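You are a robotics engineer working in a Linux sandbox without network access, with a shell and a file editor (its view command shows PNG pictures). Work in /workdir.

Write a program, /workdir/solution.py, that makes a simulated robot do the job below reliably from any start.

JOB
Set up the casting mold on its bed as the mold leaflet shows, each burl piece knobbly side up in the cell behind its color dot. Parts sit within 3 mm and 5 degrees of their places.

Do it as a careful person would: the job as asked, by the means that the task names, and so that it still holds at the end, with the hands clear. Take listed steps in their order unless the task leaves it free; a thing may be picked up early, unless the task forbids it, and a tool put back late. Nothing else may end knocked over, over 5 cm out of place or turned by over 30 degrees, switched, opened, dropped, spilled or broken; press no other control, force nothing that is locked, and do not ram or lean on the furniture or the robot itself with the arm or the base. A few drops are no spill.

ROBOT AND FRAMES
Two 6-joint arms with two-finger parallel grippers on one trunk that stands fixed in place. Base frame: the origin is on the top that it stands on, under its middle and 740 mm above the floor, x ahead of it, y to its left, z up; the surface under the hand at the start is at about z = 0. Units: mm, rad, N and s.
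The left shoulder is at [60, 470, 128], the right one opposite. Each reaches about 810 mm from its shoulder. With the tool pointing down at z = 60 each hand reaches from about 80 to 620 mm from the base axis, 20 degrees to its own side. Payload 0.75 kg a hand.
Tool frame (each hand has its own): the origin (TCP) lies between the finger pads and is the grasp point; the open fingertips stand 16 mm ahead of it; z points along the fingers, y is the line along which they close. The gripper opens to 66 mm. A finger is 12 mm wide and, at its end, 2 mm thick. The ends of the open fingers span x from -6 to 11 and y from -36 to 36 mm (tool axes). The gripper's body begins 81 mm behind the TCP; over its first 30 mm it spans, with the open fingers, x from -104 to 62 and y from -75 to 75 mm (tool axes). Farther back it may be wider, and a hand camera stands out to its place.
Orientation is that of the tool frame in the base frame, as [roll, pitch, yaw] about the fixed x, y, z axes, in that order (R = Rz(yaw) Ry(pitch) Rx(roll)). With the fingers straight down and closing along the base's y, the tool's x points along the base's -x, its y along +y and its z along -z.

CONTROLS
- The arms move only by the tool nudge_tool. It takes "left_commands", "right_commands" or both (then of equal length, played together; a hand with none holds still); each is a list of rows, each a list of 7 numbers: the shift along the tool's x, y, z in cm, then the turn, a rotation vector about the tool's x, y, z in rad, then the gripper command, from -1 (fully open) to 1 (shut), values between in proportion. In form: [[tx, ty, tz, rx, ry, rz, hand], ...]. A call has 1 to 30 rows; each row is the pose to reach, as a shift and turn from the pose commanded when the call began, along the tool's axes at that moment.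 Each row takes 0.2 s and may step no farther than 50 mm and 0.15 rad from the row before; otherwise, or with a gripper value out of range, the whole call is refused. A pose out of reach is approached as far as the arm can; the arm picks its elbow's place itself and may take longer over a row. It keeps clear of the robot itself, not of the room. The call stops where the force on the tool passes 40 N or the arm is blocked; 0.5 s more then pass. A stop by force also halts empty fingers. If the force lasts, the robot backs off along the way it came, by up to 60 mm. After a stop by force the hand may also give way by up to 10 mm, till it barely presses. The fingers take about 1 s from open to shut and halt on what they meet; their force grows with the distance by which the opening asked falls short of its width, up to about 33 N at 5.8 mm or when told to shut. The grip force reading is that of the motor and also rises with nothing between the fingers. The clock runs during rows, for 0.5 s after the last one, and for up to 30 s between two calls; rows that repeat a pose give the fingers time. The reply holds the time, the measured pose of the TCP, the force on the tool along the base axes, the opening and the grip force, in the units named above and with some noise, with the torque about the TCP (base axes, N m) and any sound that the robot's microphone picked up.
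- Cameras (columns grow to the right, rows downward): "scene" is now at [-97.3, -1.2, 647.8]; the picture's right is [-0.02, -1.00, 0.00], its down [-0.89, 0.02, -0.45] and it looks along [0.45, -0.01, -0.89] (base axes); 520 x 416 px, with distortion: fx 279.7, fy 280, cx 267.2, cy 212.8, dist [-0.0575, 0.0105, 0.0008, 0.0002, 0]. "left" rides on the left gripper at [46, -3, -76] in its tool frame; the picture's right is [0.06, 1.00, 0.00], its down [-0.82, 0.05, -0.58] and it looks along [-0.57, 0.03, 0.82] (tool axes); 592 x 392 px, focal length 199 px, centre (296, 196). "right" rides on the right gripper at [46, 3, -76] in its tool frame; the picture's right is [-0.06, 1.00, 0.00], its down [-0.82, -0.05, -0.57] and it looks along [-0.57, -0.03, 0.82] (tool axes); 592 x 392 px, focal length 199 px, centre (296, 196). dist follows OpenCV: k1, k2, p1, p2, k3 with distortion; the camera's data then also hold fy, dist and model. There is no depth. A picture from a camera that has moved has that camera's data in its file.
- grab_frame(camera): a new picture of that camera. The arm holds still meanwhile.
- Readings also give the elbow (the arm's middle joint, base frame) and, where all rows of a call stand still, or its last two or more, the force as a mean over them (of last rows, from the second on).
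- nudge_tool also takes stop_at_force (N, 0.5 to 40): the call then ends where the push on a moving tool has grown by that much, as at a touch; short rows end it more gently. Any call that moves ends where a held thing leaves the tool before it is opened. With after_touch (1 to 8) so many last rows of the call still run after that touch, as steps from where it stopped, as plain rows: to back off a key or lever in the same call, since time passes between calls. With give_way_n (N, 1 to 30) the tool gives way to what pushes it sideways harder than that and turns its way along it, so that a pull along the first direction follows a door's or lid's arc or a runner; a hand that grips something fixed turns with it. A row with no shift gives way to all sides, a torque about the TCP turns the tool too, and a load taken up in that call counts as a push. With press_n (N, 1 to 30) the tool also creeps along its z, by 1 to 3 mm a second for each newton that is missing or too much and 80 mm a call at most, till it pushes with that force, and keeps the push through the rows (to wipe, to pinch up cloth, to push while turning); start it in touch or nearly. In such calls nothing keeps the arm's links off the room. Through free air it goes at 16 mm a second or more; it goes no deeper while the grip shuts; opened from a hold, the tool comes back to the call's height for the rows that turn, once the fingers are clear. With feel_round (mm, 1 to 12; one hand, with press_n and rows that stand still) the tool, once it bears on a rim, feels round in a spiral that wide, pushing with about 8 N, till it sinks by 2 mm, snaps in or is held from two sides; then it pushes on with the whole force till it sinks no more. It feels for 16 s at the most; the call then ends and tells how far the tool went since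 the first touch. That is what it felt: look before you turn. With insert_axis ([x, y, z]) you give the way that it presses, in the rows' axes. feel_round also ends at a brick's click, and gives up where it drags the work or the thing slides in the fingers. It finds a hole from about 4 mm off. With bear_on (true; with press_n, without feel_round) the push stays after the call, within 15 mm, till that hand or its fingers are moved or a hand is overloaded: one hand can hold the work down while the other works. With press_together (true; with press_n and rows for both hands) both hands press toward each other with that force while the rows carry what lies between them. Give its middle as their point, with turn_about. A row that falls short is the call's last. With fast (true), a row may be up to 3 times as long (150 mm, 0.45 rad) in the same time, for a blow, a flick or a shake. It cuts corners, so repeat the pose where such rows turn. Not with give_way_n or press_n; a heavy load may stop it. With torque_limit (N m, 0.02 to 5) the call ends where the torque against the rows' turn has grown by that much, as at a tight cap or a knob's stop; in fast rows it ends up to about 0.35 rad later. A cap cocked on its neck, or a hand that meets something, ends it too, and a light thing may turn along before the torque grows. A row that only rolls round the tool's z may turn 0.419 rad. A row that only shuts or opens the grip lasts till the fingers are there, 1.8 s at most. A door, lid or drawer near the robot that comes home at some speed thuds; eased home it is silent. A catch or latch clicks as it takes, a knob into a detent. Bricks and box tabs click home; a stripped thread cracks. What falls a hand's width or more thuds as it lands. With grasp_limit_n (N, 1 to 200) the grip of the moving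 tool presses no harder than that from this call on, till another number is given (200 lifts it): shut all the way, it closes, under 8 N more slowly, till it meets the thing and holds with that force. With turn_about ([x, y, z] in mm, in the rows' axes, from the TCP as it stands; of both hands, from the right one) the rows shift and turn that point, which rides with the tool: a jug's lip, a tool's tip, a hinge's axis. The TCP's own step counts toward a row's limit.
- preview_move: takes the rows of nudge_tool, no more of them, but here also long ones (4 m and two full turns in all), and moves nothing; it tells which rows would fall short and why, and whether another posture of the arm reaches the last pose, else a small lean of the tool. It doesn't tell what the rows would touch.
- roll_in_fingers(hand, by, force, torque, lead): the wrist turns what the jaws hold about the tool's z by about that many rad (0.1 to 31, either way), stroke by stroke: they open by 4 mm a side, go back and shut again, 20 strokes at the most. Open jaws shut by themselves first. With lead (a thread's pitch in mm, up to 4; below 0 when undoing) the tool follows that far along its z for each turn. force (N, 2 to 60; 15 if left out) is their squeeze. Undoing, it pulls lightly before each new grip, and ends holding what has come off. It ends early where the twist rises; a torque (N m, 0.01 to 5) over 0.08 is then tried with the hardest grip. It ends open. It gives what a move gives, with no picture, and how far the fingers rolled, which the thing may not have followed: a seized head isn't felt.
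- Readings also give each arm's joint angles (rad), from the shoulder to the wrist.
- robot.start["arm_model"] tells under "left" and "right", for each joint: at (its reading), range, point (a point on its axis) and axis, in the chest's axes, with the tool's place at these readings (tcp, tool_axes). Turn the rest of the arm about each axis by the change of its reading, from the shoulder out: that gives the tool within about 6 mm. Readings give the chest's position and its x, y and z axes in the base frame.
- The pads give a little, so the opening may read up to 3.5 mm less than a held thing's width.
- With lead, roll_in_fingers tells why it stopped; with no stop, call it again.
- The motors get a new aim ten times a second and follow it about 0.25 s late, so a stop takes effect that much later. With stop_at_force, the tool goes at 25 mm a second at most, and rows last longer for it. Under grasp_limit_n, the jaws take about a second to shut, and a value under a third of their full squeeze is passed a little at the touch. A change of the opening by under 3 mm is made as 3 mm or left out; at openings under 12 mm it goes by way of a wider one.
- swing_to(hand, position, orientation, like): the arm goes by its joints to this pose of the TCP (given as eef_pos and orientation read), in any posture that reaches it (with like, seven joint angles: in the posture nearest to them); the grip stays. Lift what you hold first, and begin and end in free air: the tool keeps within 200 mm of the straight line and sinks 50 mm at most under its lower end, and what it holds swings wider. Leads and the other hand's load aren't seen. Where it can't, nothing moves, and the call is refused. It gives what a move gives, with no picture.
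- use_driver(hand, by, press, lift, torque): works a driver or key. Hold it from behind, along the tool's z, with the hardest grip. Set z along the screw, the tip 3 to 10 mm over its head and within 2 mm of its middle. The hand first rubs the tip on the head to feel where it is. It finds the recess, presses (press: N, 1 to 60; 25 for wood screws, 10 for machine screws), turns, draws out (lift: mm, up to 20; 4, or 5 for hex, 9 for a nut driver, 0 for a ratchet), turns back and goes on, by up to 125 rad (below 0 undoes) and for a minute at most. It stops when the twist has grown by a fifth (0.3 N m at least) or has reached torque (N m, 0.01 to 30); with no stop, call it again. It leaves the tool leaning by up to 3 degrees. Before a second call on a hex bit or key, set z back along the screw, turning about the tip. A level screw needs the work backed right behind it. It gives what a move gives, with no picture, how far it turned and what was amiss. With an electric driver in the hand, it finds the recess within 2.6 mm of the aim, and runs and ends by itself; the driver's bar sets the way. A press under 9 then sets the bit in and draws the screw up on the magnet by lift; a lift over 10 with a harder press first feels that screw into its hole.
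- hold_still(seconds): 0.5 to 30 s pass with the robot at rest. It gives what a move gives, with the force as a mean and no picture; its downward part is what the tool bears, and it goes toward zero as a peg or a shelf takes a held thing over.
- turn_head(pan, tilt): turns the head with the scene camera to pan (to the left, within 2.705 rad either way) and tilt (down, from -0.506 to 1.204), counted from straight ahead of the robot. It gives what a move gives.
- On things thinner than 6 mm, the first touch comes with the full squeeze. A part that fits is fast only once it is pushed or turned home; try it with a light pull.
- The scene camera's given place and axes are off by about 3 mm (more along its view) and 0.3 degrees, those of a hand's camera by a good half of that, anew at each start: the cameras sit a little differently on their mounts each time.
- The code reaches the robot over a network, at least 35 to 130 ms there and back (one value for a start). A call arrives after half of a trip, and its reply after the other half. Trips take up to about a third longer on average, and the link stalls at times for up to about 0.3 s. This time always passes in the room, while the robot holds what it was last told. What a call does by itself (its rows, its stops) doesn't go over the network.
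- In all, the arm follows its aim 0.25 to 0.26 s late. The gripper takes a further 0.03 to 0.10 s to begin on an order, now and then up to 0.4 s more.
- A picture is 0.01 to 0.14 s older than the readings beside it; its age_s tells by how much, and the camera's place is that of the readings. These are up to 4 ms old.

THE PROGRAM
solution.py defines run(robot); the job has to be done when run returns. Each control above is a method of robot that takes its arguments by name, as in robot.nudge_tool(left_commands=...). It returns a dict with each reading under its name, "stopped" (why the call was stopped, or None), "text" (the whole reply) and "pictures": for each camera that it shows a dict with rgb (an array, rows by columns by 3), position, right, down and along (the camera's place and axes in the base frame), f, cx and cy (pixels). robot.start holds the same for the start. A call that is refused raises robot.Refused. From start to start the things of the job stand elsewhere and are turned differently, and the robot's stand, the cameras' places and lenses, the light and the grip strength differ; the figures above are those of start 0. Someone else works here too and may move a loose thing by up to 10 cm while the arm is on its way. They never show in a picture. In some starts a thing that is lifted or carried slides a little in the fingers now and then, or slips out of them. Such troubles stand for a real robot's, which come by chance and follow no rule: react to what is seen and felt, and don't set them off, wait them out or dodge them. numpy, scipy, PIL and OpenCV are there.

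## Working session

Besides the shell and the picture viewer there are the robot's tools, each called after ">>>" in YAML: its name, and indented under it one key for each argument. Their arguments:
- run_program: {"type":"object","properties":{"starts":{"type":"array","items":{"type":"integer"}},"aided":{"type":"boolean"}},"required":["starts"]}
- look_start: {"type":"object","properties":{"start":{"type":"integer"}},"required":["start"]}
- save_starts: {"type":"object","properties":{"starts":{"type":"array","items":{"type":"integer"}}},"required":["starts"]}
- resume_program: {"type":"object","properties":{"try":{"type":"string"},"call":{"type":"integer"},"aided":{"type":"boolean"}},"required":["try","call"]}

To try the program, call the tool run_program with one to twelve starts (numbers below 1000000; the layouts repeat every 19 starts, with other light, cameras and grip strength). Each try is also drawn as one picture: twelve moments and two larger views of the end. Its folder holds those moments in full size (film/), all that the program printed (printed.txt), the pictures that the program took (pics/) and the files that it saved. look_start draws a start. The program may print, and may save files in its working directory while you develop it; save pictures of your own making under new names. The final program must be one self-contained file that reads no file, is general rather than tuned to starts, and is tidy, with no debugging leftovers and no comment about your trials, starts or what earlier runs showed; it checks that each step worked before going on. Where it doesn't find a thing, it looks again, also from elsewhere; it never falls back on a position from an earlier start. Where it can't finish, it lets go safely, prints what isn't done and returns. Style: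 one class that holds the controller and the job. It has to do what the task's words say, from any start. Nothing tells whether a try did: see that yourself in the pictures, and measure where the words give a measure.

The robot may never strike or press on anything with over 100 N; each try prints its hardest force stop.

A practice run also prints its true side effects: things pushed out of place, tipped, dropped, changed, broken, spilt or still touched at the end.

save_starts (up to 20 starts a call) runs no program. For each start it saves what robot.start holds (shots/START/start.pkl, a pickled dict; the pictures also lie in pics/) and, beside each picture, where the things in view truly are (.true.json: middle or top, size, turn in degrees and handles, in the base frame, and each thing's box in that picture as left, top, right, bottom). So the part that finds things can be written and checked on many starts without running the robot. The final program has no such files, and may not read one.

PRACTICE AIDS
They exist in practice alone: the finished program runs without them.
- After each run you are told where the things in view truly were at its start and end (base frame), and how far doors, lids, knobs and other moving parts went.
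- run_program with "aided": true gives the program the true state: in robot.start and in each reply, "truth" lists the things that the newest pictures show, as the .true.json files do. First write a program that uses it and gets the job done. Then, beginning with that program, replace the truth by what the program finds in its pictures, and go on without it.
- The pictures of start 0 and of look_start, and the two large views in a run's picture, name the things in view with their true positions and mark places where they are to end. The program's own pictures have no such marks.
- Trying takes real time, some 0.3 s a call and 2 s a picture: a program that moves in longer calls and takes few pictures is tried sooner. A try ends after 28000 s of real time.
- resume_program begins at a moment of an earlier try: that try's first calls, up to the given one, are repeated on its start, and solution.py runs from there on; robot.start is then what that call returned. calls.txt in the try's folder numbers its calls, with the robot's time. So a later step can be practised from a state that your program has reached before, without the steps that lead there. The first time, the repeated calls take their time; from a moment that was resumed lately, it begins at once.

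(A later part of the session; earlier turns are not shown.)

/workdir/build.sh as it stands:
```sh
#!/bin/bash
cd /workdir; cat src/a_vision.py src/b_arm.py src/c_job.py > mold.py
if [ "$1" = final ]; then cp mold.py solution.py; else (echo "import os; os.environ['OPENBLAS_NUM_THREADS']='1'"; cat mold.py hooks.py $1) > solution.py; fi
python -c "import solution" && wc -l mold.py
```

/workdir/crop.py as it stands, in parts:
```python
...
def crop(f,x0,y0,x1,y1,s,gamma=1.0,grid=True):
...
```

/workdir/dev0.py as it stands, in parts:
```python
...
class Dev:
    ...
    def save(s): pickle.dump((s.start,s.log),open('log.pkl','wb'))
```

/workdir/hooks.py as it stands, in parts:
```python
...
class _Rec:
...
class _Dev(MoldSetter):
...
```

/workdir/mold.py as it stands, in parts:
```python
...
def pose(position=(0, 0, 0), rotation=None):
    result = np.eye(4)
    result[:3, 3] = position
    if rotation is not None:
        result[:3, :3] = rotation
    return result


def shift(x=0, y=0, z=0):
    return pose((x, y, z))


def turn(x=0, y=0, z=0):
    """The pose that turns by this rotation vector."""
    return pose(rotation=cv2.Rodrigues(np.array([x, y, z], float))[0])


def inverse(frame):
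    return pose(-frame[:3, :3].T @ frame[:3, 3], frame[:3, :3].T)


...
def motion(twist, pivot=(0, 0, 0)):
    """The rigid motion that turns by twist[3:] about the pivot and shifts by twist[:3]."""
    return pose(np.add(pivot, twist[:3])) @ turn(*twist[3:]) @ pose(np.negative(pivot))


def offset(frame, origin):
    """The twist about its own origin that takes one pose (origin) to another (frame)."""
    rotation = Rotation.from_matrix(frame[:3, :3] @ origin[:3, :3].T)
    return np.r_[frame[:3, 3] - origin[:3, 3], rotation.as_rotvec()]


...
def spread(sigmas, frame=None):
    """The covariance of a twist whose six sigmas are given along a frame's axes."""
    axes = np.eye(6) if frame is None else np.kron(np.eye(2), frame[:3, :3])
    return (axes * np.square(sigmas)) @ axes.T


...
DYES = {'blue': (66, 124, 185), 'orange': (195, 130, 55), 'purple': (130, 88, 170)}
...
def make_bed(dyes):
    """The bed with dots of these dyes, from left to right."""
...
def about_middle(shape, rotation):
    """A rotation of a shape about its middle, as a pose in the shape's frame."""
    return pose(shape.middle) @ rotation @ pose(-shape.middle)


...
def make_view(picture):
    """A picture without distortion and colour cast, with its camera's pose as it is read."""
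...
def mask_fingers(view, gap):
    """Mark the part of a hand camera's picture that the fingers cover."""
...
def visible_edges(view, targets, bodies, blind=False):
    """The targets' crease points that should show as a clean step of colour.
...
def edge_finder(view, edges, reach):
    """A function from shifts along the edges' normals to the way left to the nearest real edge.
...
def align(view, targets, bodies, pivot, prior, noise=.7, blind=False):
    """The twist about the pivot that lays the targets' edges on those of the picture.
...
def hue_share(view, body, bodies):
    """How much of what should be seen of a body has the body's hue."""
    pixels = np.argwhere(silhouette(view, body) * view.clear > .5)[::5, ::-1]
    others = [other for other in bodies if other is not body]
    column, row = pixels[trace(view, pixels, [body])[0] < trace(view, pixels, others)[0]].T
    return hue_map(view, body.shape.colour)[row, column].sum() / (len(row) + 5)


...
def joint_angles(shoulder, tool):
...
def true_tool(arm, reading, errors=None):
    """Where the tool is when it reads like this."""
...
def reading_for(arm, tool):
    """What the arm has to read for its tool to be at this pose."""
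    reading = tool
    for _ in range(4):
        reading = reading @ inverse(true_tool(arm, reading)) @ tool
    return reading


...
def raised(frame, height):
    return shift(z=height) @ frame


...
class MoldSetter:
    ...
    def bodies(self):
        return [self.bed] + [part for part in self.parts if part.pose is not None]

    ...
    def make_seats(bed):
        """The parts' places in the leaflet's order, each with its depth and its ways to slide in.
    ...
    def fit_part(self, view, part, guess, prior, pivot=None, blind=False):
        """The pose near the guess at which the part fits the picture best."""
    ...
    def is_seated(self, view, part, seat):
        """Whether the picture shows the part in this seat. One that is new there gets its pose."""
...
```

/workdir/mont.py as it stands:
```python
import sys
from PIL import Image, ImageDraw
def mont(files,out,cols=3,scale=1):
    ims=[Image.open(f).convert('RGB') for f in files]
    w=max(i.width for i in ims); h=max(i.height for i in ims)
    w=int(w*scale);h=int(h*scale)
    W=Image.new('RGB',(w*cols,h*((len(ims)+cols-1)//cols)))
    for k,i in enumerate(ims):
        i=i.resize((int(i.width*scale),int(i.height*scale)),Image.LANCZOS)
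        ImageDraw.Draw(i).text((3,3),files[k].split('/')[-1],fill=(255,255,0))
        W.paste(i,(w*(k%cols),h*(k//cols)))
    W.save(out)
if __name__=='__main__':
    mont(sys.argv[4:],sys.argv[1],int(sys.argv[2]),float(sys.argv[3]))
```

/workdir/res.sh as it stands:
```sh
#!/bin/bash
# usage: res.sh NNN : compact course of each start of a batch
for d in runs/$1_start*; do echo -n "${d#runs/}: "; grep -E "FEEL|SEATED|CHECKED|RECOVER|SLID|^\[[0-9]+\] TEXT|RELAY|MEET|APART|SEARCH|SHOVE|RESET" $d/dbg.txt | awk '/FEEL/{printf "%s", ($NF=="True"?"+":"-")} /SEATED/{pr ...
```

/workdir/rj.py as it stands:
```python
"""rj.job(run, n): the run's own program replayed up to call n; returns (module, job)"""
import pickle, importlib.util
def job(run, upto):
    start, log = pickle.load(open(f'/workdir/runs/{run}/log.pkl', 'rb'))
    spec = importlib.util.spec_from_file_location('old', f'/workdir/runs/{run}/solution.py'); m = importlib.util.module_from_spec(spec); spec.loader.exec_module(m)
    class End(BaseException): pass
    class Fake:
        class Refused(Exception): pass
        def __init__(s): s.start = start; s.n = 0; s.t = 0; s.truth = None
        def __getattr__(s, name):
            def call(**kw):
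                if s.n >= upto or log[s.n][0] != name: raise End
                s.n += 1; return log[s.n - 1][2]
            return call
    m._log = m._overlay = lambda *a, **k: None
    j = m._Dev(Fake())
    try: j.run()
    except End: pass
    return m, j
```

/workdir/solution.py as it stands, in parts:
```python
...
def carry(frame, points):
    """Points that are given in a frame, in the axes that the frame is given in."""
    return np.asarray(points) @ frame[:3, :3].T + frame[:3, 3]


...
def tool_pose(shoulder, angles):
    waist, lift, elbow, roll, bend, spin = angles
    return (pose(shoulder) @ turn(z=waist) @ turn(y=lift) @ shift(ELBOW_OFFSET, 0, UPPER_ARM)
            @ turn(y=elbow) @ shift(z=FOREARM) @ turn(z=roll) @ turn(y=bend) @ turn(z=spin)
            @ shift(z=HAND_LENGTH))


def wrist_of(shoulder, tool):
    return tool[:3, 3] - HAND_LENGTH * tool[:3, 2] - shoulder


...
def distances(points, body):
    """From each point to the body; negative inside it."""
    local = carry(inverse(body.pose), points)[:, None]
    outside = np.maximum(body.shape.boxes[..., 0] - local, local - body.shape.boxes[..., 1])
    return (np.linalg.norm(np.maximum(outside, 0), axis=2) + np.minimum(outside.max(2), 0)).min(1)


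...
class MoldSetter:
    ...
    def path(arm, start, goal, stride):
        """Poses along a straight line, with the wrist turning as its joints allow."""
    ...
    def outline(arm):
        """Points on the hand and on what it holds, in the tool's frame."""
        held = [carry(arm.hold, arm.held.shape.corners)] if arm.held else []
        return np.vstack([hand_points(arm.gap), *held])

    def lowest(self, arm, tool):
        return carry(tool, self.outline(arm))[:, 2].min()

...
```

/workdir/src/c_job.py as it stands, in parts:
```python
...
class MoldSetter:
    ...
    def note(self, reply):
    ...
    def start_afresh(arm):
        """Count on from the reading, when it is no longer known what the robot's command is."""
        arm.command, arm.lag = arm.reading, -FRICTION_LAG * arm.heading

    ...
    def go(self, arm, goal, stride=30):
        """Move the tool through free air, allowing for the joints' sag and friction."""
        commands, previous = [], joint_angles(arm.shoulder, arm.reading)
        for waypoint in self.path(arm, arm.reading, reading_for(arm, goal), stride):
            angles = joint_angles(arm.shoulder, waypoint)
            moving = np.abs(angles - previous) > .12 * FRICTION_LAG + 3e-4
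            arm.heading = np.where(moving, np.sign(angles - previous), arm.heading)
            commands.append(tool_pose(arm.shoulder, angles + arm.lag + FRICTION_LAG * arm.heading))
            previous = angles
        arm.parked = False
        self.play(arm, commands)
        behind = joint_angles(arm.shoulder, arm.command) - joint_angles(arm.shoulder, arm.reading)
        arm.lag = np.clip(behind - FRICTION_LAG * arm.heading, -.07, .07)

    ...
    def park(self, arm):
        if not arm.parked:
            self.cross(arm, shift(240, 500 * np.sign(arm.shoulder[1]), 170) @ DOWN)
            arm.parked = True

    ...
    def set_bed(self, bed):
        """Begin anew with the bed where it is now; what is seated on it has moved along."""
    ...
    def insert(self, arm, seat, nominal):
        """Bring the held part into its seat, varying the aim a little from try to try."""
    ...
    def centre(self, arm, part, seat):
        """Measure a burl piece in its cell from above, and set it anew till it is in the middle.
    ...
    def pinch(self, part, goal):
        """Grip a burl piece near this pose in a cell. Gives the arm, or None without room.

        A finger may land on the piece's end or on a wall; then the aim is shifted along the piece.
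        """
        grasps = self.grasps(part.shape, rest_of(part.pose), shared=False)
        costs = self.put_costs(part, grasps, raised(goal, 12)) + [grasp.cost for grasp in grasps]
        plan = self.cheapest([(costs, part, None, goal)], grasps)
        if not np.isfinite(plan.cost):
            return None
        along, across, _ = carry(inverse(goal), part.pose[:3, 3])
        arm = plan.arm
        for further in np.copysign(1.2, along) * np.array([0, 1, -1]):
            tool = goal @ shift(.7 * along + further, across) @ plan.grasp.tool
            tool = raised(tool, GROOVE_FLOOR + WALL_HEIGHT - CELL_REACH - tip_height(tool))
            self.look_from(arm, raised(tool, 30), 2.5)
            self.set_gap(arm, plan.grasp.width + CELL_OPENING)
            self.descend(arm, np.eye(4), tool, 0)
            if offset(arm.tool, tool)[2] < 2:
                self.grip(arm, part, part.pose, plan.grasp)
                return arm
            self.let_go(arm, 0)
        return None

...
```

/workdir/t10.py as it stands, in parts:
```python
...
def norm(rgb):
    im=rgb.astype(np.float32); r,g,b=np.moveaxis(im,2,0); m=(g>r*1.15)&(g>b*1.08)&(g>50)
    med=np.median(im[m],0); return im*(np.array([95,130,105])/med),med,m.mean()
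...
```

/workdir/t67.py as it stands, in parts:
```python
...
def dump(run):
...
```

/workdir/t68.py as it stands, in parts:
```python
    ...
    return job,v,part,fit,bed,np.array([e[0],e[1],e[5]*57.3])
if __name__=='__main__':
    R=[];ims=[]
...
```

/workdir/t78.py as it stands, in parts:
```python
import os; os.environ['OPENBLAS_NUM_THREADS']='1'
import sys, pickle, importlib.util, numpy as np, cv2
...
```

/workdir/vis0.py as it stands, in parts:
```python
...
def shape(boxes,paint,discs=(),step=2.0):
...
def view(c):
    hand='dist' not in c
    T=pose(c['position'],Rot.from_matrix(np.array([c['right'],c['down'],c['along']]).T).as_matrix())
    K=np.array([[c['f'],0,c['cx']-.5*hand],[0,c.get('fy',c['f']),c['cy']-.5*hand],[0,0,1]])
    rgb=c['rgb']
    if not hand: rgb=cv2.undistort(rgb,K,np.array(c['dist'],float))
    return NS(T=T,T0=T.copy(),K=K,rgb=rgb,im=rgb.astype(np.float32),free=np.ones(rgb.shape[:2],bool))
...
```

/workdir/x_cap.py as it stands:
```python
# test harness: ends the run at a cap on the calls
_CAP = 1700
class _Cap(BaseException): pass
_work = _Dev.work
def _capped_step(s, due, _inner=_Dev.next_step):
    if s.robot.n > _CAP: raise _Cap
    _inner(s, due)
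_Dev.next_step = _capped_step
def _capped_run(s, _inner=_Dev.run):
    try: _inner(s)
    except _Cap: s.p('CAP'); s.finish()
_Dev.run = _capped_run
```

```bash
cd /workdir && cat > t79.py <<'EOF'
"""offline seat checks on the hand pictures of a finished mold (final-build runs: pics + json only)"""
import os; os.environ['OPENBLAS_NUM_THREADS']='1'
import sys, json, glob, numpy as np, cv2
from PIL import Image
import mold as m
np.set_printoptions(precision=1, suppress=True, linewidth=200)
def load(f):
    d=json.load(open(f[:-4]+'.json')); d['rgb']=np.array(Image.open(f).convert('RGB')); return m.make_view(d)
def state(bx,by):
    j=object.__new__(m.MoldSetter)
    j.bed=m.Record(shape=m.BED,pose=m.shift(bx,by)@m.turn(z=-m.PI/2))
    j.seats=j.make_seats(j.bed); j.parts=[]
    for s in j.seats:
        p=m.Record(shape=s.shape,pose=s.pose.copy(),guesses=[],eye=None,seat=s); s.part=p; j.parts.append(p)
    return j
def view_of(j,f):
    v=load(f); m.mask_fingers(v,66)
    fixed=[j.bed]+j.parts[:6]
    for sig in ((6,6,6,.05,.05,.05),(1.5,1.5,1.5,.01,.01,.01)):
        fit=m.align(v,fixed,j.bodies(),v.camera[:3,3],m.spread(sig),noise=1)
        v.camera=m.inverse(m.motion(fit.twist,v.camera[:3,3].copy()))@v.camera
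    v.agreement=fit.share
    return v
def overlay(view,bodies,targets,name):
    im=cv2.resize(view.image[...,::-1].clip(0,255).astype(np.uint8),None,fx=3,fy=3,interpolation=cv2.INTER_CUBIC)
    for b in targets:
        e=m.visible_edges(view,[b],bodies); w=m.edge_finder(view,e,3)(np.zeros(len(e.pixels)))
        for u,k in zip(e.pixels,w): cv2.circle(im,tuple(((u+.5)*48-8).astype(int)),20,(255,255,0) if abs(k)<1 else (0,255,255),-1,cv2.LINE_AA,4)
    cv2.imwrite(name,im)
if __name__=='__main__':
    j=state(260,50)
    for n in ('1089_left','1093_right','1097_left','1101_right','1108_left','1112_right','1621_left'):
        v=view_of(j,f'runs/074_start165/pics/{n}.png'); out=[]
        for s in j.seats[-2:]:
            pr=[m.spread(e,s.pose) for e in [(.7,.7,.2,.005,.003,.01),(1.5,1.5,3,.03,.02,.02)]]
            for p in pr:
                f=j.fit_part(v,s.part,s.pose,p); out.append('%.2f/%d'%(f.share,f.expected))
            out.append('hue %.2f'%m.hue_share(v,s.part,j.bodies())); out.append(str(j.is_seated(v,s.part,s))+' |')
        print(n,'%.2f'%v.agreement,*out)
        overlay(v,j.bodies(),j.parts[-2:],f'tmp/y_{n}.png')
EOF
python t79.py; for r in 046 047 053 071; do grep -hE "(CHECKED|SEATED) .* yoke" runs/${r}_start*/dbg.txt; done | python -c "
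import sys,re,numpy as np
for l in [l for l in sys.stdin]:
    a=[int(x)/max(int(y),1) for x,y in re.findall(r'(\d+)/(\d+)',l)]
    print(l.split()[2][0],l.split()[3][0],'%.2f'%max(a),l.split()[5][0])
" | sort | awk '{k=$1" "$2; s[k]=s[k]" "$3 ($4=="F"?"!":"")} END{for(k in s) print k, s[k]}'
```

```text
1089_left 0.77 0.32/208 0.38/96 hue 0.94 False | 0.86/129 0.88/129 hue 0.96 True |
1093_right 0.87 0.37/123 0.38/120 hue 0.78 False | 0.76/199 0.78/201 hue 0.92 True |
1097_left 0.82 0.18/89 0.24/35 hue 0.97 False | 0.96/126 0.98/123 hue 0.90 True |
1101_right 0.86 0.40/115 0.38/142 hue 0.77 False | 0.69/87 0.87/35 hue 0.92 True |
1108_left 0.75 0.33/204 0.36/96 hue 0.94 False | 0.87/131 0.88/134 hue 0.95 True |
1112_right 0.87 0.35/126 0.10/129 hue 0.78 False | 0.76/199 0.90/95 hue 0.92 True |
1621_left 0.76 0.72/206 0.88/121 hue 0.94 True | 0.82/130 0.82/129 hue 0.93 True |
C r  0.77 0.79 0.81 0.81 0.81 0.82 0.82 0.83 0.83 0.83 0.84 0.84 0.84 0.84 0.85 0.85 0.85 0.85 0.85 0.85 0.85 0.85 0.85 0.86 0.86 0.86 0.86 0.87 0.88 0.89 0.89 0.89 0.89 0.89 0.89 0.89 0.89 0.90 0.91 0.91 0.91 0.92 0.92 0.93 0.93 0.93 0.94 0.94
S r  0.29! 0.35! 0.64 0.68 0.69 0.71 0.72 0.72 0.72 0.73 0.74 0.74 0.75 0.75 0.75 0.75 0.76 0.76 0.77 0.77 0.77 0.78 0.78 0.78 0.78 0.78 0.79 0.79 0.79 0.79 0.79 0.80 0.80 0.80 0.80 0.80 0.80 0.81 0.81 0.81 0.82 0.83 0.83 0.84 0.84 0.87 0.89 0.89 0.91
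C l  0.64 0.66 0.66 0.68 0.69 0.71 0.73! 0.73 0.74 0.76 0.77 0.78 0.79 0.79 0.79 0.79 0.80 0.80 0.81 0.81 0.81 0.81 0.81 0.82 0.83 0.83 0.83 0.83 0.84 0.84 0.84 0.84 0.84 0.85 0.86 0.86 0.86 0.86 0.87 0.87 0.88 0.88 0.90 0.92 0.92 0.94 0.95 0.96 0.98 0.98
S l  0.62 0.65 0.65 0.67 0.68 0.69 0.69 0.69 0.70 0.71 0.71 0.72 0.72 0.73 0.74 0.74 0.74 0.74 0.74 0.74 0.74 0.75 0.75 0.75 0.75 0.76 0.76 0.76 0.76 0.77 0.77 0.77 0.77 0.77 0.77 0.77 0.77 0.77 0.77 0.77 0.78 0.78 0.79 0.79 0.79 0.81 0.82 0.84
```

```bash
cd /workdir && python - <<'EOF'
from PIL import Image, ImageDraw
W=Image.new('RGB',(1500,700))
for k,(n,box) in enumerate((('1089_left',(750,100,1250,800)),('1093_right',(1276,100,1776,800)),('1621_left',(750,100,1250,800)))):
    im=Image.open(f'tmp/y_{n}.png').crop(box); ImageDraw.Draw(im).text((3,3),n,fill=(255,255,0)); W.paste(im,(500*k,0))
W.save('tmp/y.png')
EOF
sed -n '1p' runs/074_start165/calls.txt; grep -n "grab" runs/074_start165/calls.txt | sed -n '1p' ; python mont.py tmp/m165b.png 3 0.85 runs/074_start165/pics/{954_left,1002_left,1006_left,1026_left,1038_left,1086_left}.png
```

```text
1 3.8 s nudge_tool
4:4 7.9 s grab_frame
```

View /workdir/tmp/y.png

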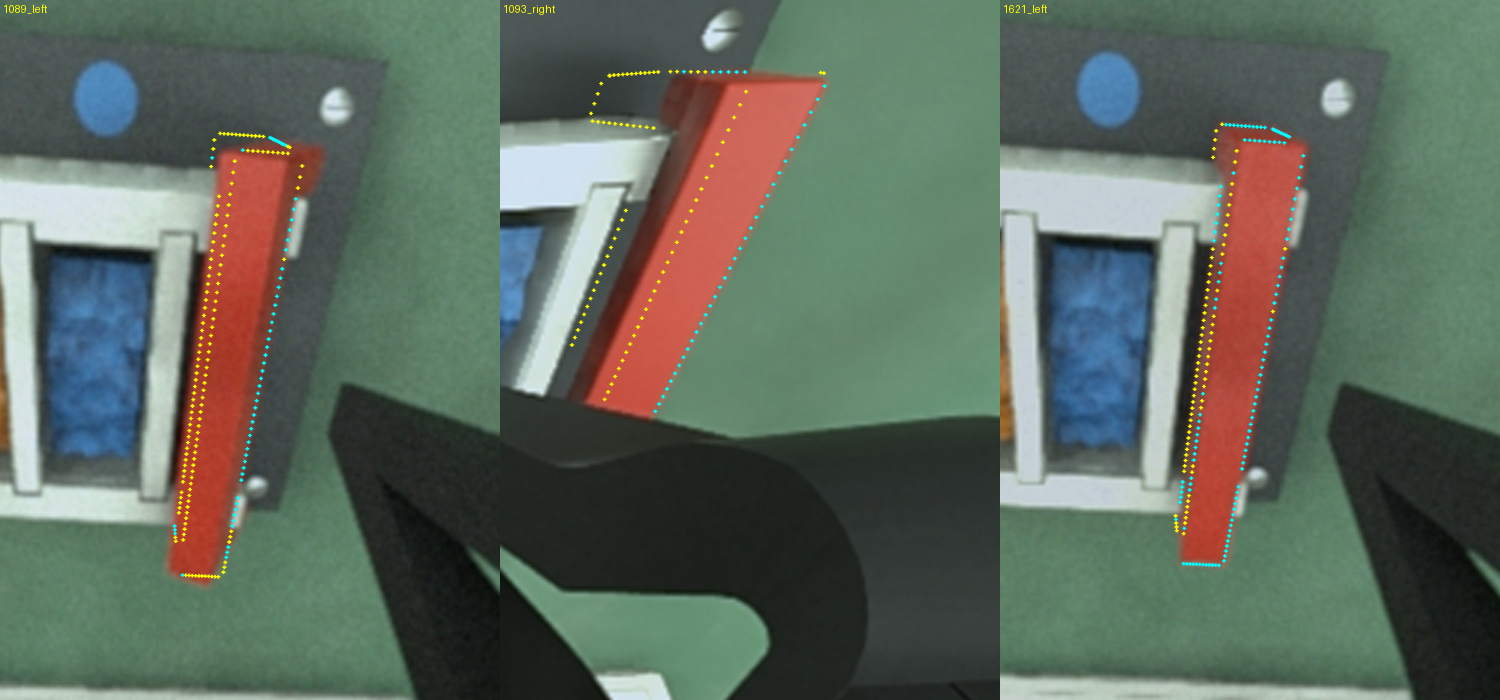

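```bash
cd /workdir; cat > t80.py <<'EOF'
from t79 import *
j=state(260,50)
for n in ('1002_left','1026_left','1038_left','1086_left','1089_left','1093_right','1097_left','1101_right','1116_left'):
    v=view_of(j,f'runs/074_start165/pics/{n}.png'); out=[]
    s=j.seats[-2]
    fits=[j.fit_part(v,s.part,s.pose@m.about_middle(m.YOKE,m.turn(x=r)),m.spread((1.5,2,1.5,.08,.01,.01),s.pose)) for r in (-.45,-.3,-.15,0,.15,.3,.45)]
    f=max(fits,key=lambda f:f.cover-f.extent/2)
    print(n,'%.2f'%v.agreement,'%.2f/%d'%(f.share,f.expected),m.offset(m.inverse(s.pose)@f.pose,np.eye(4))*(1,1,1,57.3,57.3,57.3), j.is_seated(v,s.part,s))
EOF
python t80.py
```

```text
1002_left 0.71 0.75/163 [ 1.  -0.6 -1.7 -0.1 -0.1 -0.1] True
1026_left 0.62 0.85/138 [ 0.3 14.2  5.2 26.5  0.4 -0.2] False
1038_left 0.65 0.92/98 [ 0.6 14.5  5.  26.2  0.6 -0. ] False
1086_left 0.85 0.84/109 [ 0.9 13.8  5.2 24.9 -0.  -0.4] False
1089_left 0.77 0.73/223 [ 0.8 13.3  4.7 25.1  0.1 -0.3] False
1093_right 0.87 0.92/118 [ 0.8 13.9  4.7 24.5  0.1 -0.2] False
1097_left 0.82 0.78/83 [ 1.1 13.8  4.  25.3 -0.1 -0.3] False
1101_right 0.86 0.87/139 [ 0.6 13.9  4.7 23.8 -0.1 -0.3] False
1116_left 0.67 0.75/219 [ 1.  12.8  4.2 24.   0.1 -0.4] False
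```

View /workdir/tmp/m165b.png

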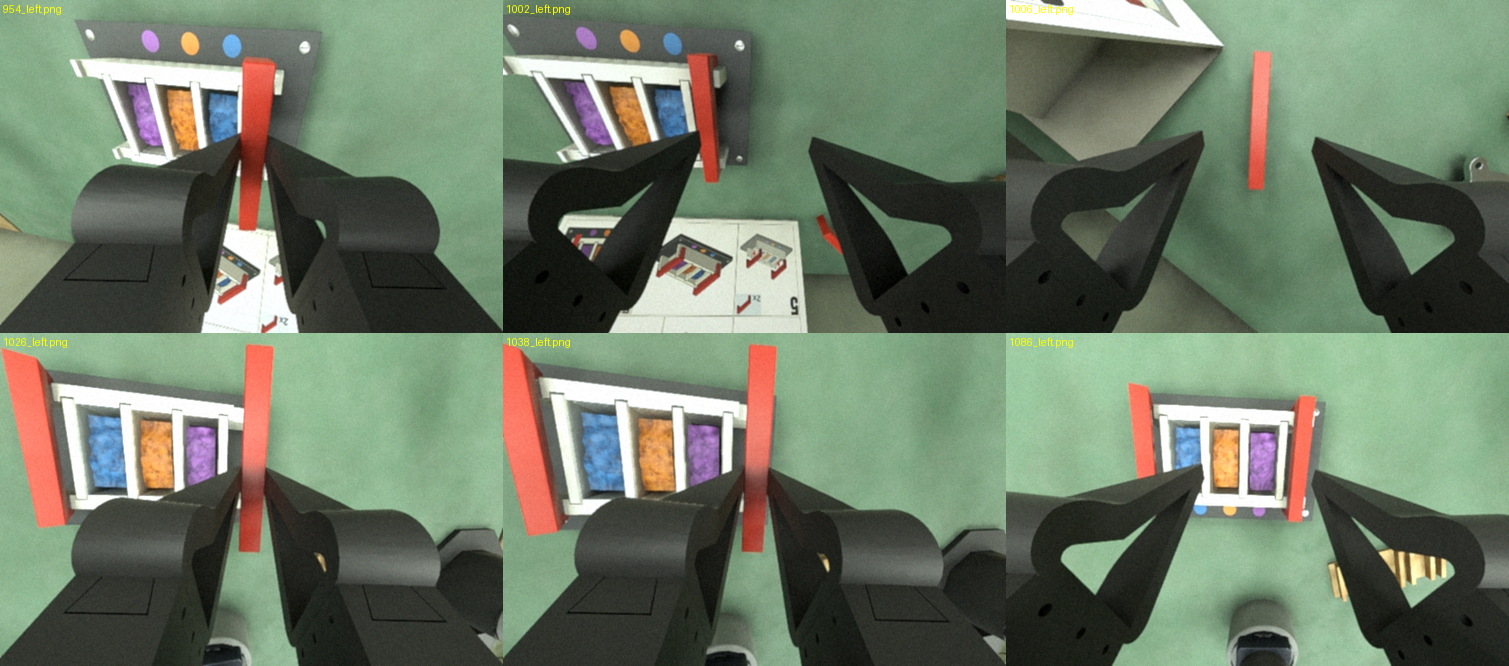

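```bash
cd /workdir && cat > t81.py <<'EOF'
import os; os.environ['OPENBLAS_NUM_THREADS']='1'
import sys, pickle, importlib.util, numpy as np, cv2
cv2.setNumThreads(1)
run=sys.argv[1]
start, log = pickle.load(open(f'/workdir/runs/{run}/log.pkl', 'rb'))
spec = importlib.util.spec_from_file_location('old', f'/workdir/runs/{run}/solution.py'); m = importlib.util.module_from_spec(spec); spec.loader.exec_module(m)
class End(BaseException): pass
class Fake:
    class Refused(Exception): pass
    def __init__(s): s.start = start; s.n = 0; s.t = 0; s.truth = None
    def __getattr__(s, name):
        def call(**kw):
            if s.n >= len(log) or log[s.n][0] != name: raise End
            s.n += 1; return log[s.n - 1][2]
        return call
m._log = m._overlay = lambda *a, **k: None
out=[]
class J(m._Dev):
    def go(s, arm, goal, stride=30):
        P=s.path(arm, arm.tool, goal, 10)
        low=[s.lowest(arm,t) for t in P]; ends=min(s.lowest(arm,arm.tool),low[-1])
        if ends-min(low)>7 and s.bed:
            pts=np.vstack([m.carry(t,s.outline(arm)) for t in P]); pts=pts[pts[:,2]<100]
            near=min([m.distances(pts,b).min() for b in s.bodies() if b is not arm.held]) if len(pts) else 99
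            out.append('%d:%s %.0f>%.0f near %.0f'%(s.robot.n, arm.held.shape.kind if arm.held else '-', ends, min(low), near))
        return super().go(arm,goal,stride)
import io, contextlib
with contextlib.redirect_stdout(io.StringIO()):
    try: J(Fake()).run()
    except End: pass
print(run[-3:], ' | '.join(out), flush=True)
EOF
(echo 053_start127; echo 046_start108; ls -d runs/071_start* | xargs -n1 basename) | timeout 575 xargs -P 2 -n1 python t81.py
```

```text
127 354:divider 92>77 near 25 | 925:yoke 78>67 near 5 | 982:- 109>102 near 99
149 123:wall 92>73 near 40 | 337:wall 92>76 near 56 | 586:- 92>83 near 35 | 684:divider 92>70 near 17
150 142:wall 91>77 near 23 | 439:divider 91>81 near 30 | 510:- 89>81 near 28 | 744:yoke 91>78 near 36 | 829:yoke 92>80 near 32
151 565:burl 92>84 near 31
152 133:wall 92>71 near 39 | 260:- 89>81 near 32 | 357:divider 91>66 near 14 | 415:- 91>80 near 27
153 121:wall 92>77 near 27 | 270:divider 91>84 near 32 | 444:divider 90>80 near 26 | 831:yoke 76>68 near 19
154 127:wall 91>62 near 27 | 560:burl 92>84 near 42
155 126:wall 92>82 near 47 | 251:- 92>81 near 37 | 349:divider 92>67 near 21 | 408:- 92>83 near 29 | 939:yoke 92>84 near 21
156 111:- 91>81 near 35 | 130:wall 92>84 near 45 | 363:divider 91>82 near 28 | 446:divider 92>78 near 24 | 739:yoke 77>69 near 37 | 826:yoke 91>83 near 39
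157 56:wall 92>84 near 41 | 140:wall 91>57 near 18 | 414:- 91>83 near 33
158 365:divider 91>84 near 31 | 455:divider 91>83 near 32 | 655:- 89>81 near 33 | 859:yoke 90>76 near 10
159 131:wall 92>84 near 30 | 450:divider 92>80 near 30 | 1361:yoke 84>59 near 5 | 1404:yoke 92>72 near 19
160 487:divider 92>80 near 27Traceback (most recent call last):
  File "/workdir/t81.py", line 5, in <module>
    start, log = pickle.load(open(f'/workdir/runs/{run}/log.pkl', 'rb'))
                             ~~~~^^^^^^^^^^^^^^^^^^^^^^^^^^^^^^^^^^^^^^
FileNotFoundError: [Errno 2] No such file or directory: '/workdir/runs/046_start108/log.pkl'
```

```bash
cd /workdir && python - <<'EOF'
p='src/c_job.py'; s=open(p).read()
old='''        """Move the tool through free air, allowing for the joints' sag and friction."""
        commands, previous = [], joint_angles(arm.shoulder, arm.reading)
        for waypoint in self.path(arm, arm.reading, reading_for(arm, goal), stride):
            angles = joint_angles(arm.shoulder, waypoint)
'''
new='''        """Move the tool through free air, allowing for the joints' sag and friction.

        The way is raised where a turn of the wrist would make the hand or its load dip.
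        """
        way = self.path(arm, arm.reading, reading_for(arm, goal), stride)
        heights = [self.lowest(arm, true_tool(arm, reading)) for reading in [arm.reading] + way]
        dips = np.linspace(heights[0], heights[-1], len(heights)) - heights
        commands, previous = [], joint_angles(arm.shoulder, arm.reading)
        for waypoint, dip in zip(way, dips[1:]):
            angles = joint_angles(arm.shoulder, raised(waypoint, max(dip, 0)))
'''
assert old in s; open(p,'w').write(s.replace(old,new))
EOF
./build.sh x_cap.py; awk 'length>100' mold.py; cp -r src keep/src_076
```

```text
1996 mold.py
```

>>> run_program:
  starts: [163,165]
  aided: true

```text
start 163: the program ran to its end; ended at 1438 s after 907 calls; force stops 0; side effects: none; picture: runs/076_start163/film.png
truly, at the start (base frame, mm): slotted side wall middle [401.0, 259.0, 23.0], turned 36.0 degrees; red clamp yoke middle [376.0, -17.0, 20.0], turned 168.0 degrees; slotted side wall middle [153.0, 67.0, 23.0], turned -158.0 degrees; red clamp yoke middle [247.0, 175.0, 20.0], turned 92.0 degrees; white mold divider middle [132.0, -213.0, 25.0], turned -79.0 degrees; white mold divider middle [140.0, -256.0, 25.0], turned -79.0 degrees; white mold divider middle [148.0, -299.0, 25.0], turned -79.0 degrees; white mold divider middle [157.0, -342.0, 25.0], turned -79.0 degrees; blue burl piece middle [240.0, -321.0, 17.0], turned -92.0 degrees; orange burl piece middle [261.0, -418.0, 17.0], turned 143.0 degrees; purple burl piece middle [326.0, -249.0, 17.0], turned -77.0 degrees; mold leaflet middle [532.0, -130.0, 133.0], turned -85.0 degrees; divider holder middle [144.0, -278.0, 8.0], turned -79.0 degrees; white oil strainer middle [253.0, 390.0, 21.0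], turned -90.0 degrees
truly, at the end (base frame, mm): slotted side wall middle [219.0, -100.0, 31.0], turned -90.0 degrees; red clamp yoke middle [260.0, -172.0, 47.0], turned -90.0 degrees; slotted side wall middle [301.0, -99.0, 31.0], turned 90.0 degrees; red clamp yoke middle [260.0, -27.0, 47.0], turned -89.0 degrees; white mold divider middle [260.0, -81.0, 34.0], turned -89.0 degrees; white mold divider middle [260.0, -156.0, 34.0], turned -89.0 degrees; white mold divider middle [260.0, -119.0, 34.0], turned 91.0 degrees; white mold divider middle [260.0, -43.0, 34.0], turned 91.0 degrees; blue burl piece middle [259.0, -63.0, 31.0], turned 90.0 degrees; orange burl piece middle [260.0, -100.0, 31.0], turned 90.0 degrees; purple burl piece middle [260.0, -138.0, 31.0], turned -90.0 degrees; short green vane middle [253.0, 480.0, 20.0], turned 0.0 degrees; short green vane middle [253.0, 520.0, 20.0], turned 0.0 degrees; tall brown vane middle [253.0, 560.0, 25.0], turned 0.0 degrees; small steel washer middle [195.0, 515.0, 21.0], turned -90.0 degrees; small steel washer middle [195.0, 455.0, 21.0], turned -90.0 degrees
Trouble: the right arm stopped: stopped in row 7 (right hand): the held thing left the tool; the commanded pose is now the measured one
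The mold is set up.
cpu 44 calls 907

start 165: the program ran to its end; ended at 1517 s after 956 calls; force stops 0; side effects: none; picture: runs/076_start165/film.png
truly, at the start (base frame, mm): slotted side wall middle [76.0, 167.0, 23.0], turned 113.0 degrees; red clamp yoke middle [486.0, 335.0, 20.0], turned -47.0 degrees; slotted side wall middle [287.0, 224.0, 23.0], turned -23.0 degrees; red clamp yoke middle [387.0, 104.0, 20.0], turned -18.0 degrees; white mold divider middle [92.0, -122.0, 25.0], turned -73.0 degrees; white mold divider middle [105.0, -164.0, 25.0], turned -73.0 degrees; white mold divider middle [118.0, -206.0, 25.0], turned -73.0 degrees; white mold divider middle [131.0, -248.0, 25.0], turned -73.0 degrees; blue burl piece middle [388.0, -176.0, 17.0], turned 152.0 degrees; orange burl piece middle [229.0, -305.0, 17.0], turned -21.0 degrees; purple burl piece middle [246.0, -152.0, 17.0], turned -97.0 degrees; mold leaflet middle [555.0, 48.0, 133.0], turned -89.0 degrees; divider holder middle [111.0, -185.0, 8.0], turned -73.0 degrees
truly, at the end (base frame, mm): slotted side wall middle [219.0, 50.0, 31.0], turned -90.0 degrees; red clamp yoke middle [260.0, -23.0, 47.0], turned 90.0 degrees; slotted side wall middle [301.0, 50.0, 31.0], turned 90.0 degrees; red clamp yoke middle [259.0, 123.0, 47.0], turned 90.0 degrees; white mold divider middle [259.0, -7.0, 34.0], turned 90.0 degrees; white mold divider middle [259.0, 31.0, 34.0], turned -90.0 degrees; white mold divider middle [260.0, 69.0, 34.0], turned 90.0 degrees; white mold divider middle [260.0, 107.0, 34.0], turned -90.0 degrees; blue burl piece middle [261.0, 86.0, 31.0], turned 91.0 degrees; orange burl piece middle [259.0, 49.0, 31.0], turned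 -88.0 degrees; purple burl piece middle [260.0, 13.0, 31.0], turned 90.0 degrees; white oil strainer middle [253.0, 540.0, 21.0], turned -90.0 degrees; red exhaust valve middle [253.0, 585.0, 17.0], turned -90.0 degrees; small steel washer middle [195.0, 605.0, 21.0], turned -90.0 degrees; short green vane middle [253.0, 630.0, 20.0], turned 0.0 degrees; flat middle plate middle [364.0, 575.0, 15.0], turned -90.0 degrees
The mold is set up.
cpu 49 calls 956
```

```bash
cd /workdir && ./res.sh 076; grep -hE "RESET|PINCHED|CENTRED" runs/076_start16*/dbg.txt | cut -c1-100; cat > t82.py <<'EOF'
import os; os.environ['OPENBLAS_NUM_THREADS']='1'
import sys, pickle, importlib.util, numpy as np, cv2
cv2.setNumThreads(1)
run=sys.argv[1]
start, log = pickle.load(open(f'/workdir/runs/{run}/log.pkl', 'rb'))
spec = importlib.util.spec_from_file_location('old', f'/workdir/runs/{run}/solution.py'); m = importlib.util.module_from_spec(spec); spec.loader.exec_module(m)
class End(BaseException): pass
class Fake:
    class Refused(Exception): pass
    def __init__(s): s.start = start; s.n = 0; s.t = 0; s.truth = None
    def __getattr__(s, name):
        def call(**kw):
            if s.n >= len(log) or log[s.n][0] != name: raise End
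            s.n += 1; return log[s.n - 1][2]
        return call
m._log = m._overlay = lambda *a, **k: None
out=[]
class J(m._Dev):
    crossing=False
    def cross(s, arm, goal):
        s.crossing=True
        try: super().cross(arm,goal)
        finally: s.crossing=False
    def rise(s, arm):
        c=s.crossing; s.crossing=False; a=s.lowest(arm,arm.tool); super().rise(arm); s.crossing=c
        b=s.lowest(arm,arm.tool)
        if c and b<84: out.append('%d rise %.0f>%.0f str %.0f'%(s.robot.n,a,b,np.linalg.norm(m.wrist_of(arm.shoulder,arm.reading))))
    def play(s, arm, commands):
        if s.crossing and s.bed:
            R=[m.true_tool(arm,m.tool_pose(arm.shoulder,m.joint_angles(arm.shoulder,c)-arm.lag)) for c in commands]
            pts=np.vstack([m.carry(t,s.outline(arm)) for t in R]); low=pts[:,2].min(); pts=pts[pts[:,2]<110]
            near=min([m.distances(pts,b).min() for b in s.bodies() if b is not arm.held]) if len(pts) else 99
            if near<19: out.append('%d:%s low %.0f near %.0f'%(s.robot.n, arm.held.shape.kind if arm.held else '-', low, near))
        return super().play(arm,commands)
import io, contextlib
with contextlib.redirect_stdout(io.StringIO()):
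    try: J(Fake()).run()
    except End: pass
print(run[-3:], ' | '.join(out), flush=True)
EOF
ls -d runs/076_start* | xargs -n1 basename | timeout 500 xargs -P 2 -n1 python t82.py
```

```text
076_start163: ~+nw +fw +d2 +d4 +d3 +d1 bb ob TR[620] meet down pb ~+ly +ry 
076_start165: +nw ~+fw ~+d4 +d3 +d2 down ~~+d1 down ~bb ob pb reset +ly +ry 
[549 853s] CENTRED blu 1.4 [-0.8 -0.5  0.2] true -1 -1 0
[605 936s] CENTRED ora 0.8 [ 0.3  0.9 -0.6] true 0 0 0
[739 1153s] CENTRED pur 0.1 [-0.1  0.  -0.8] true 0 0 0
[637 1002s] CENTRED blu 1.4 [ 0.3 -1.3  0.7] true 1 -2 1
[695 1092s] CENTRED ora 1.0 [-0.7 -0.7  1.3] true -1 -1 2
[761 1195s] RESET [ 0.8 -1.9 -0.1]
[783 1238s] PINCHED left
[795 1253s] CENTRED pur 1.3 [ 0.7  0.8 -0.5] true 0 1 0
163 109 rise 80>80 str 498 | 549 rise 83>83 str 461 | 605 rise 81>81 str 393 | 739 rise 82>82 str 475
165 545 rise 81>81 str 431 | 637 rise 80>80 str 409 | 695 rise 83>83 str 522 | 761 rise 84>84 str 487 | 795 rise 81>81 str 468 | 888:yoke low 77 near 19
```

```bash
cd /workdir && cat > tmp/x_pinch.py <<'EOF'
def run(robot):
    _sys.path.insert(0, '/workdir')
    start, arms, bed, seats, parts, leaflets, scene = _pk.load(open('/workdir/tmp/state_163.pkl', 'rb'))
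    cv2.setNumThreads(1); r = _Rec(robot); r.start = start; job = _Dev(r)
    bed.shape = make_bed(DYES); job.set_bed(bed)
    for new, old in zip(job.parts, parts):
        new.pose = old.pose; new.eye = scene.camera[:3, 3]
        for a, b in zip(job.seats, seats):
            if b.part is old: a.part, new.seat = new, a
    job.arms, job.leaflets, job.scene, job.ref = arms, leaflets, scene, None
    job.note(r.hold_still(seconds=.5))
    for a in arms: a.learnt = True; a.parked = False; a.grip = -1.0; job.start_afresh(a)
    seat = job.seats[7]; part = job.parts[7]; part.pose = seat.pose.copy(); print(seat.name)
    job.rise(arms[1]); job.centre(arms[1], part, seat); job.park(arms[1])
    print('miss', seat.miss, 'calls', r.n)
EOF
python - <<'EOF'
import os; os.environ['OPENBLAS_NUM_THREADS']='1'
import rj, pickle
m, old = rj.job('076_start163', 604)
print([a.held for a in old.arms], [s.name for s in old.seats if s.part])
pickle.dump((old.robot.start, old.arms, old.bed, old.seats, old.parts, old.leaflets, old.scene), open('tmp/state_163.pkl', 'wb'))
EOF
./build.sh tmp/x_pinch.py
```

```text
[None, None] ['near wall', 'far wall', 'divider 1', 'divider 2', 'divider 3', 'divider 4', 'blue burl piece']
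1996 mold.py
```

>>> resume_program:
  try: "074_start163"
  call: 763
  aided: true

```text
start 163: the program ran to its end; ended at 1378 s after 130 calls; force stops 0; side effects: none; picture: runs/077_start163/film.png
truly, at the start (base frame, mm): slotted side wall middle [401.0, 259.0, 23.0], turned 36.0 degrees; red clamp yoke middle [376.0, -17.0, 20.0], turned 168.0 degrees; slotted side wall middle [153.0, 67.0, 23.0], turned -158.0 degrees; red clamp yoke middle [247.0, 175.0, 20.0], turned 92.0 degrees; white mold divider middle [132.0, -213.0, 25.0], turned -79.0 degrees; white mold divider middle [140.0, -256.0, 25.0], turned -79.0 degrees; white mold divider middle [148.0, -299.0, 25.0], turned -79.0 degrees; white mold divider middle [157.0, -342.0, 25.0], turned -79.0 degrees; blue burl piece middle [240.0, -321.0, 17.0], turned -92.0 degrees; orange burl piece middle [261.0, -418.0, 17.0], turned 143.0 degrees; purple burl piece middle [326.0, -249.0, 17.0], turned -77.0 degrees; mold leaflet middle [532.0, -130.0, 133.0], turned -85.0 degrees; divider holder middle [144.0, -278.0, 8.0], turned -79.0 degrees; white oil strainer middle [253.0, 390.0, 21.0], turned -90.0 degrees
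truly, at the end (base frame, mm): slotted side wall middle [219.0, -99.0, 31.0], turned -90.0 degrees; red clamp yoke middle [376.0, -17.0, 20.0], turned 168.0 degrees; slotted side wall middle [301.0, -100.0, 31.0], turned 90.0 degrees; red clamp yoke middle [247.0, 175.0, 20.0], turned 92.0 degrees; white mold divider middle [260.0, -81.0, 34.0], turned -90.0 degrees; white mold divider middle [260.0, -157.0, 34.0], turned -90.0 degrees; white mold divider middle [260.0, -42.0, 34.0], turned 90.0 degrees; white mold divider middle [260.0, -119.0, 34.0], turned -90.0 degrees; blue burl piece middle [260.0, -61.0, 31.0], turned -92.0 degrees; orange burl piece middle [261.0, -101.0, 31.0], turned 90.0 degrees; purple burl piece middle [328.0, -248.0, 17.0], turned -80.0 degrees; short green vane middle [253.0, 480.0, 20.0], turned 0.0 degrees; short green vane middle [253.0, 520.0, 20.0], turned 0.0 degrees; small steel washer middle [195.0, 515.0, 21.0], turned -90.0 degrees; tall brown vane middle [253.0, 560.0, 25.0], turned 0.0 degrees; small steel washer middle [195.0, 455.0, 21.0], turned -90.0 degrees
orange burl piece
miss 1.3149947677149407 calls 130
```

```bash
cd /workdir && grep -v "creep" runs/077_start163/dbg.txt | cut -c1-120; grep -B1 -E "grip|cal right" runs/077_start163/dbg.txt | grep creep | cut -c1-120
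```

```text
[5 1195s]   cal right True 569/654 [ 0.22  0.39 -0.8  -0.06  0.02 -0.03]
[5 1195s] RESET [-1.3  2.2  0.4]
[8 1202s]   cal right True 636/799 [ 0.7   0.19 -0.22  0.09  0.06 -0.05]
[9 1204s]    descend (0,) {}
[31 1234s]   cal right True 639/809 [-0.15  0.12 -0.06  0.01  0.01 -0.02]
[32 1236s]    descend (0,) {}
[53 1264s]   cal right True 632/789 [ 0.15 -0.03  0.02  0.01  0.02 -0.02]
[54 1265s]    descend (0,) {}
[70 1290s] PINCHED None
[74 1293s]   cal right True 660/790 [ 0.25  0.83 -0.11 -0.1   0.   -0.03]
[74 1293s] RESET [-2.5  2.5  0.5]
[77 1297s]   cal right True 651/815 [ 0.33  0.27 -0.2   0.13  0.05 -0.  ]
[78 1298s]    descend (0,) {}
[100 1328s]   cal right True 655/805 [-0.06 -0.19  0.19  0.01 -0.01 -0.03]
[101 1330s]    descend (0,) {}
[117 1355s]   grip right 56.9 of 58.0 [-1.1  0.4  6.5 -0.1 -0.  -0.3]
[117 1355s] PINCHED right
[118 1356s]    descend (2.4,) {'stride': 1.8}
[118 1356s]    descend (1.2,) {'stride': 1.8}
[129 1371s]   cal right True 623/768 [ 0.57  0.7  -0.06 -0.1   0.05 -0.03]
[129 1371s] CENTRED ora 1.3 [ 1.2 -0.5  0. ] true 1 -1 0
[24 1227s]     creep 0.2 0.0 -2.0 0.0 0.0 0.4 -> -0.0 0.4 5.4 0.4 0.1 -0.4 load 9.1
[46 1258s]     creep -0.8 0.0 -2.0 0.0 0.0 0.0 -> 1.4 0.7 5.8 0.3 -0.2 0.0 load 8.0
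[93 1321s]     creep -0.5 0.0 -2.0 0.0 0.0 0.0 -> 1.0 0.2 6.0 0.5 -0.5 -0.0 load 7.8
[116 1354s]     creep 0.0 -0.6 -1.4 0.0 0.0 0.0 -> -0.5 0.4 -0.7 -0.1 -0.1 0.1 load 2.2
[122 1362s]     creep 0.0 -1.6 -1.8 -0.3 0.0 -0.2 -> 0.9 -0.6 0.6 0.4 -0.1 0.3 load -5.5
```

```bash
cd /workdir && sed -i 's/np.copysign(1.2, along) \* np.array(\[0, 1, -1\])/np.copysign(1.2, along) * np.array([0, 1, 2, -1])/' src/c_job.py && grep -n "copysign" src/c_job.py && ./build.sh final && cp -r src keep/src_078 && cp solution.py keep/final_078.py && awk 'length>100' solution.py | wc -l; grep -nE "open\(|pickle|imwrite|truth|TODO|dbg" solution.py
```

```text
1111:        for further in np.copysign(1.2, along) * np.array([0, 1, 2, -1]):
1996 mold.py
0
```

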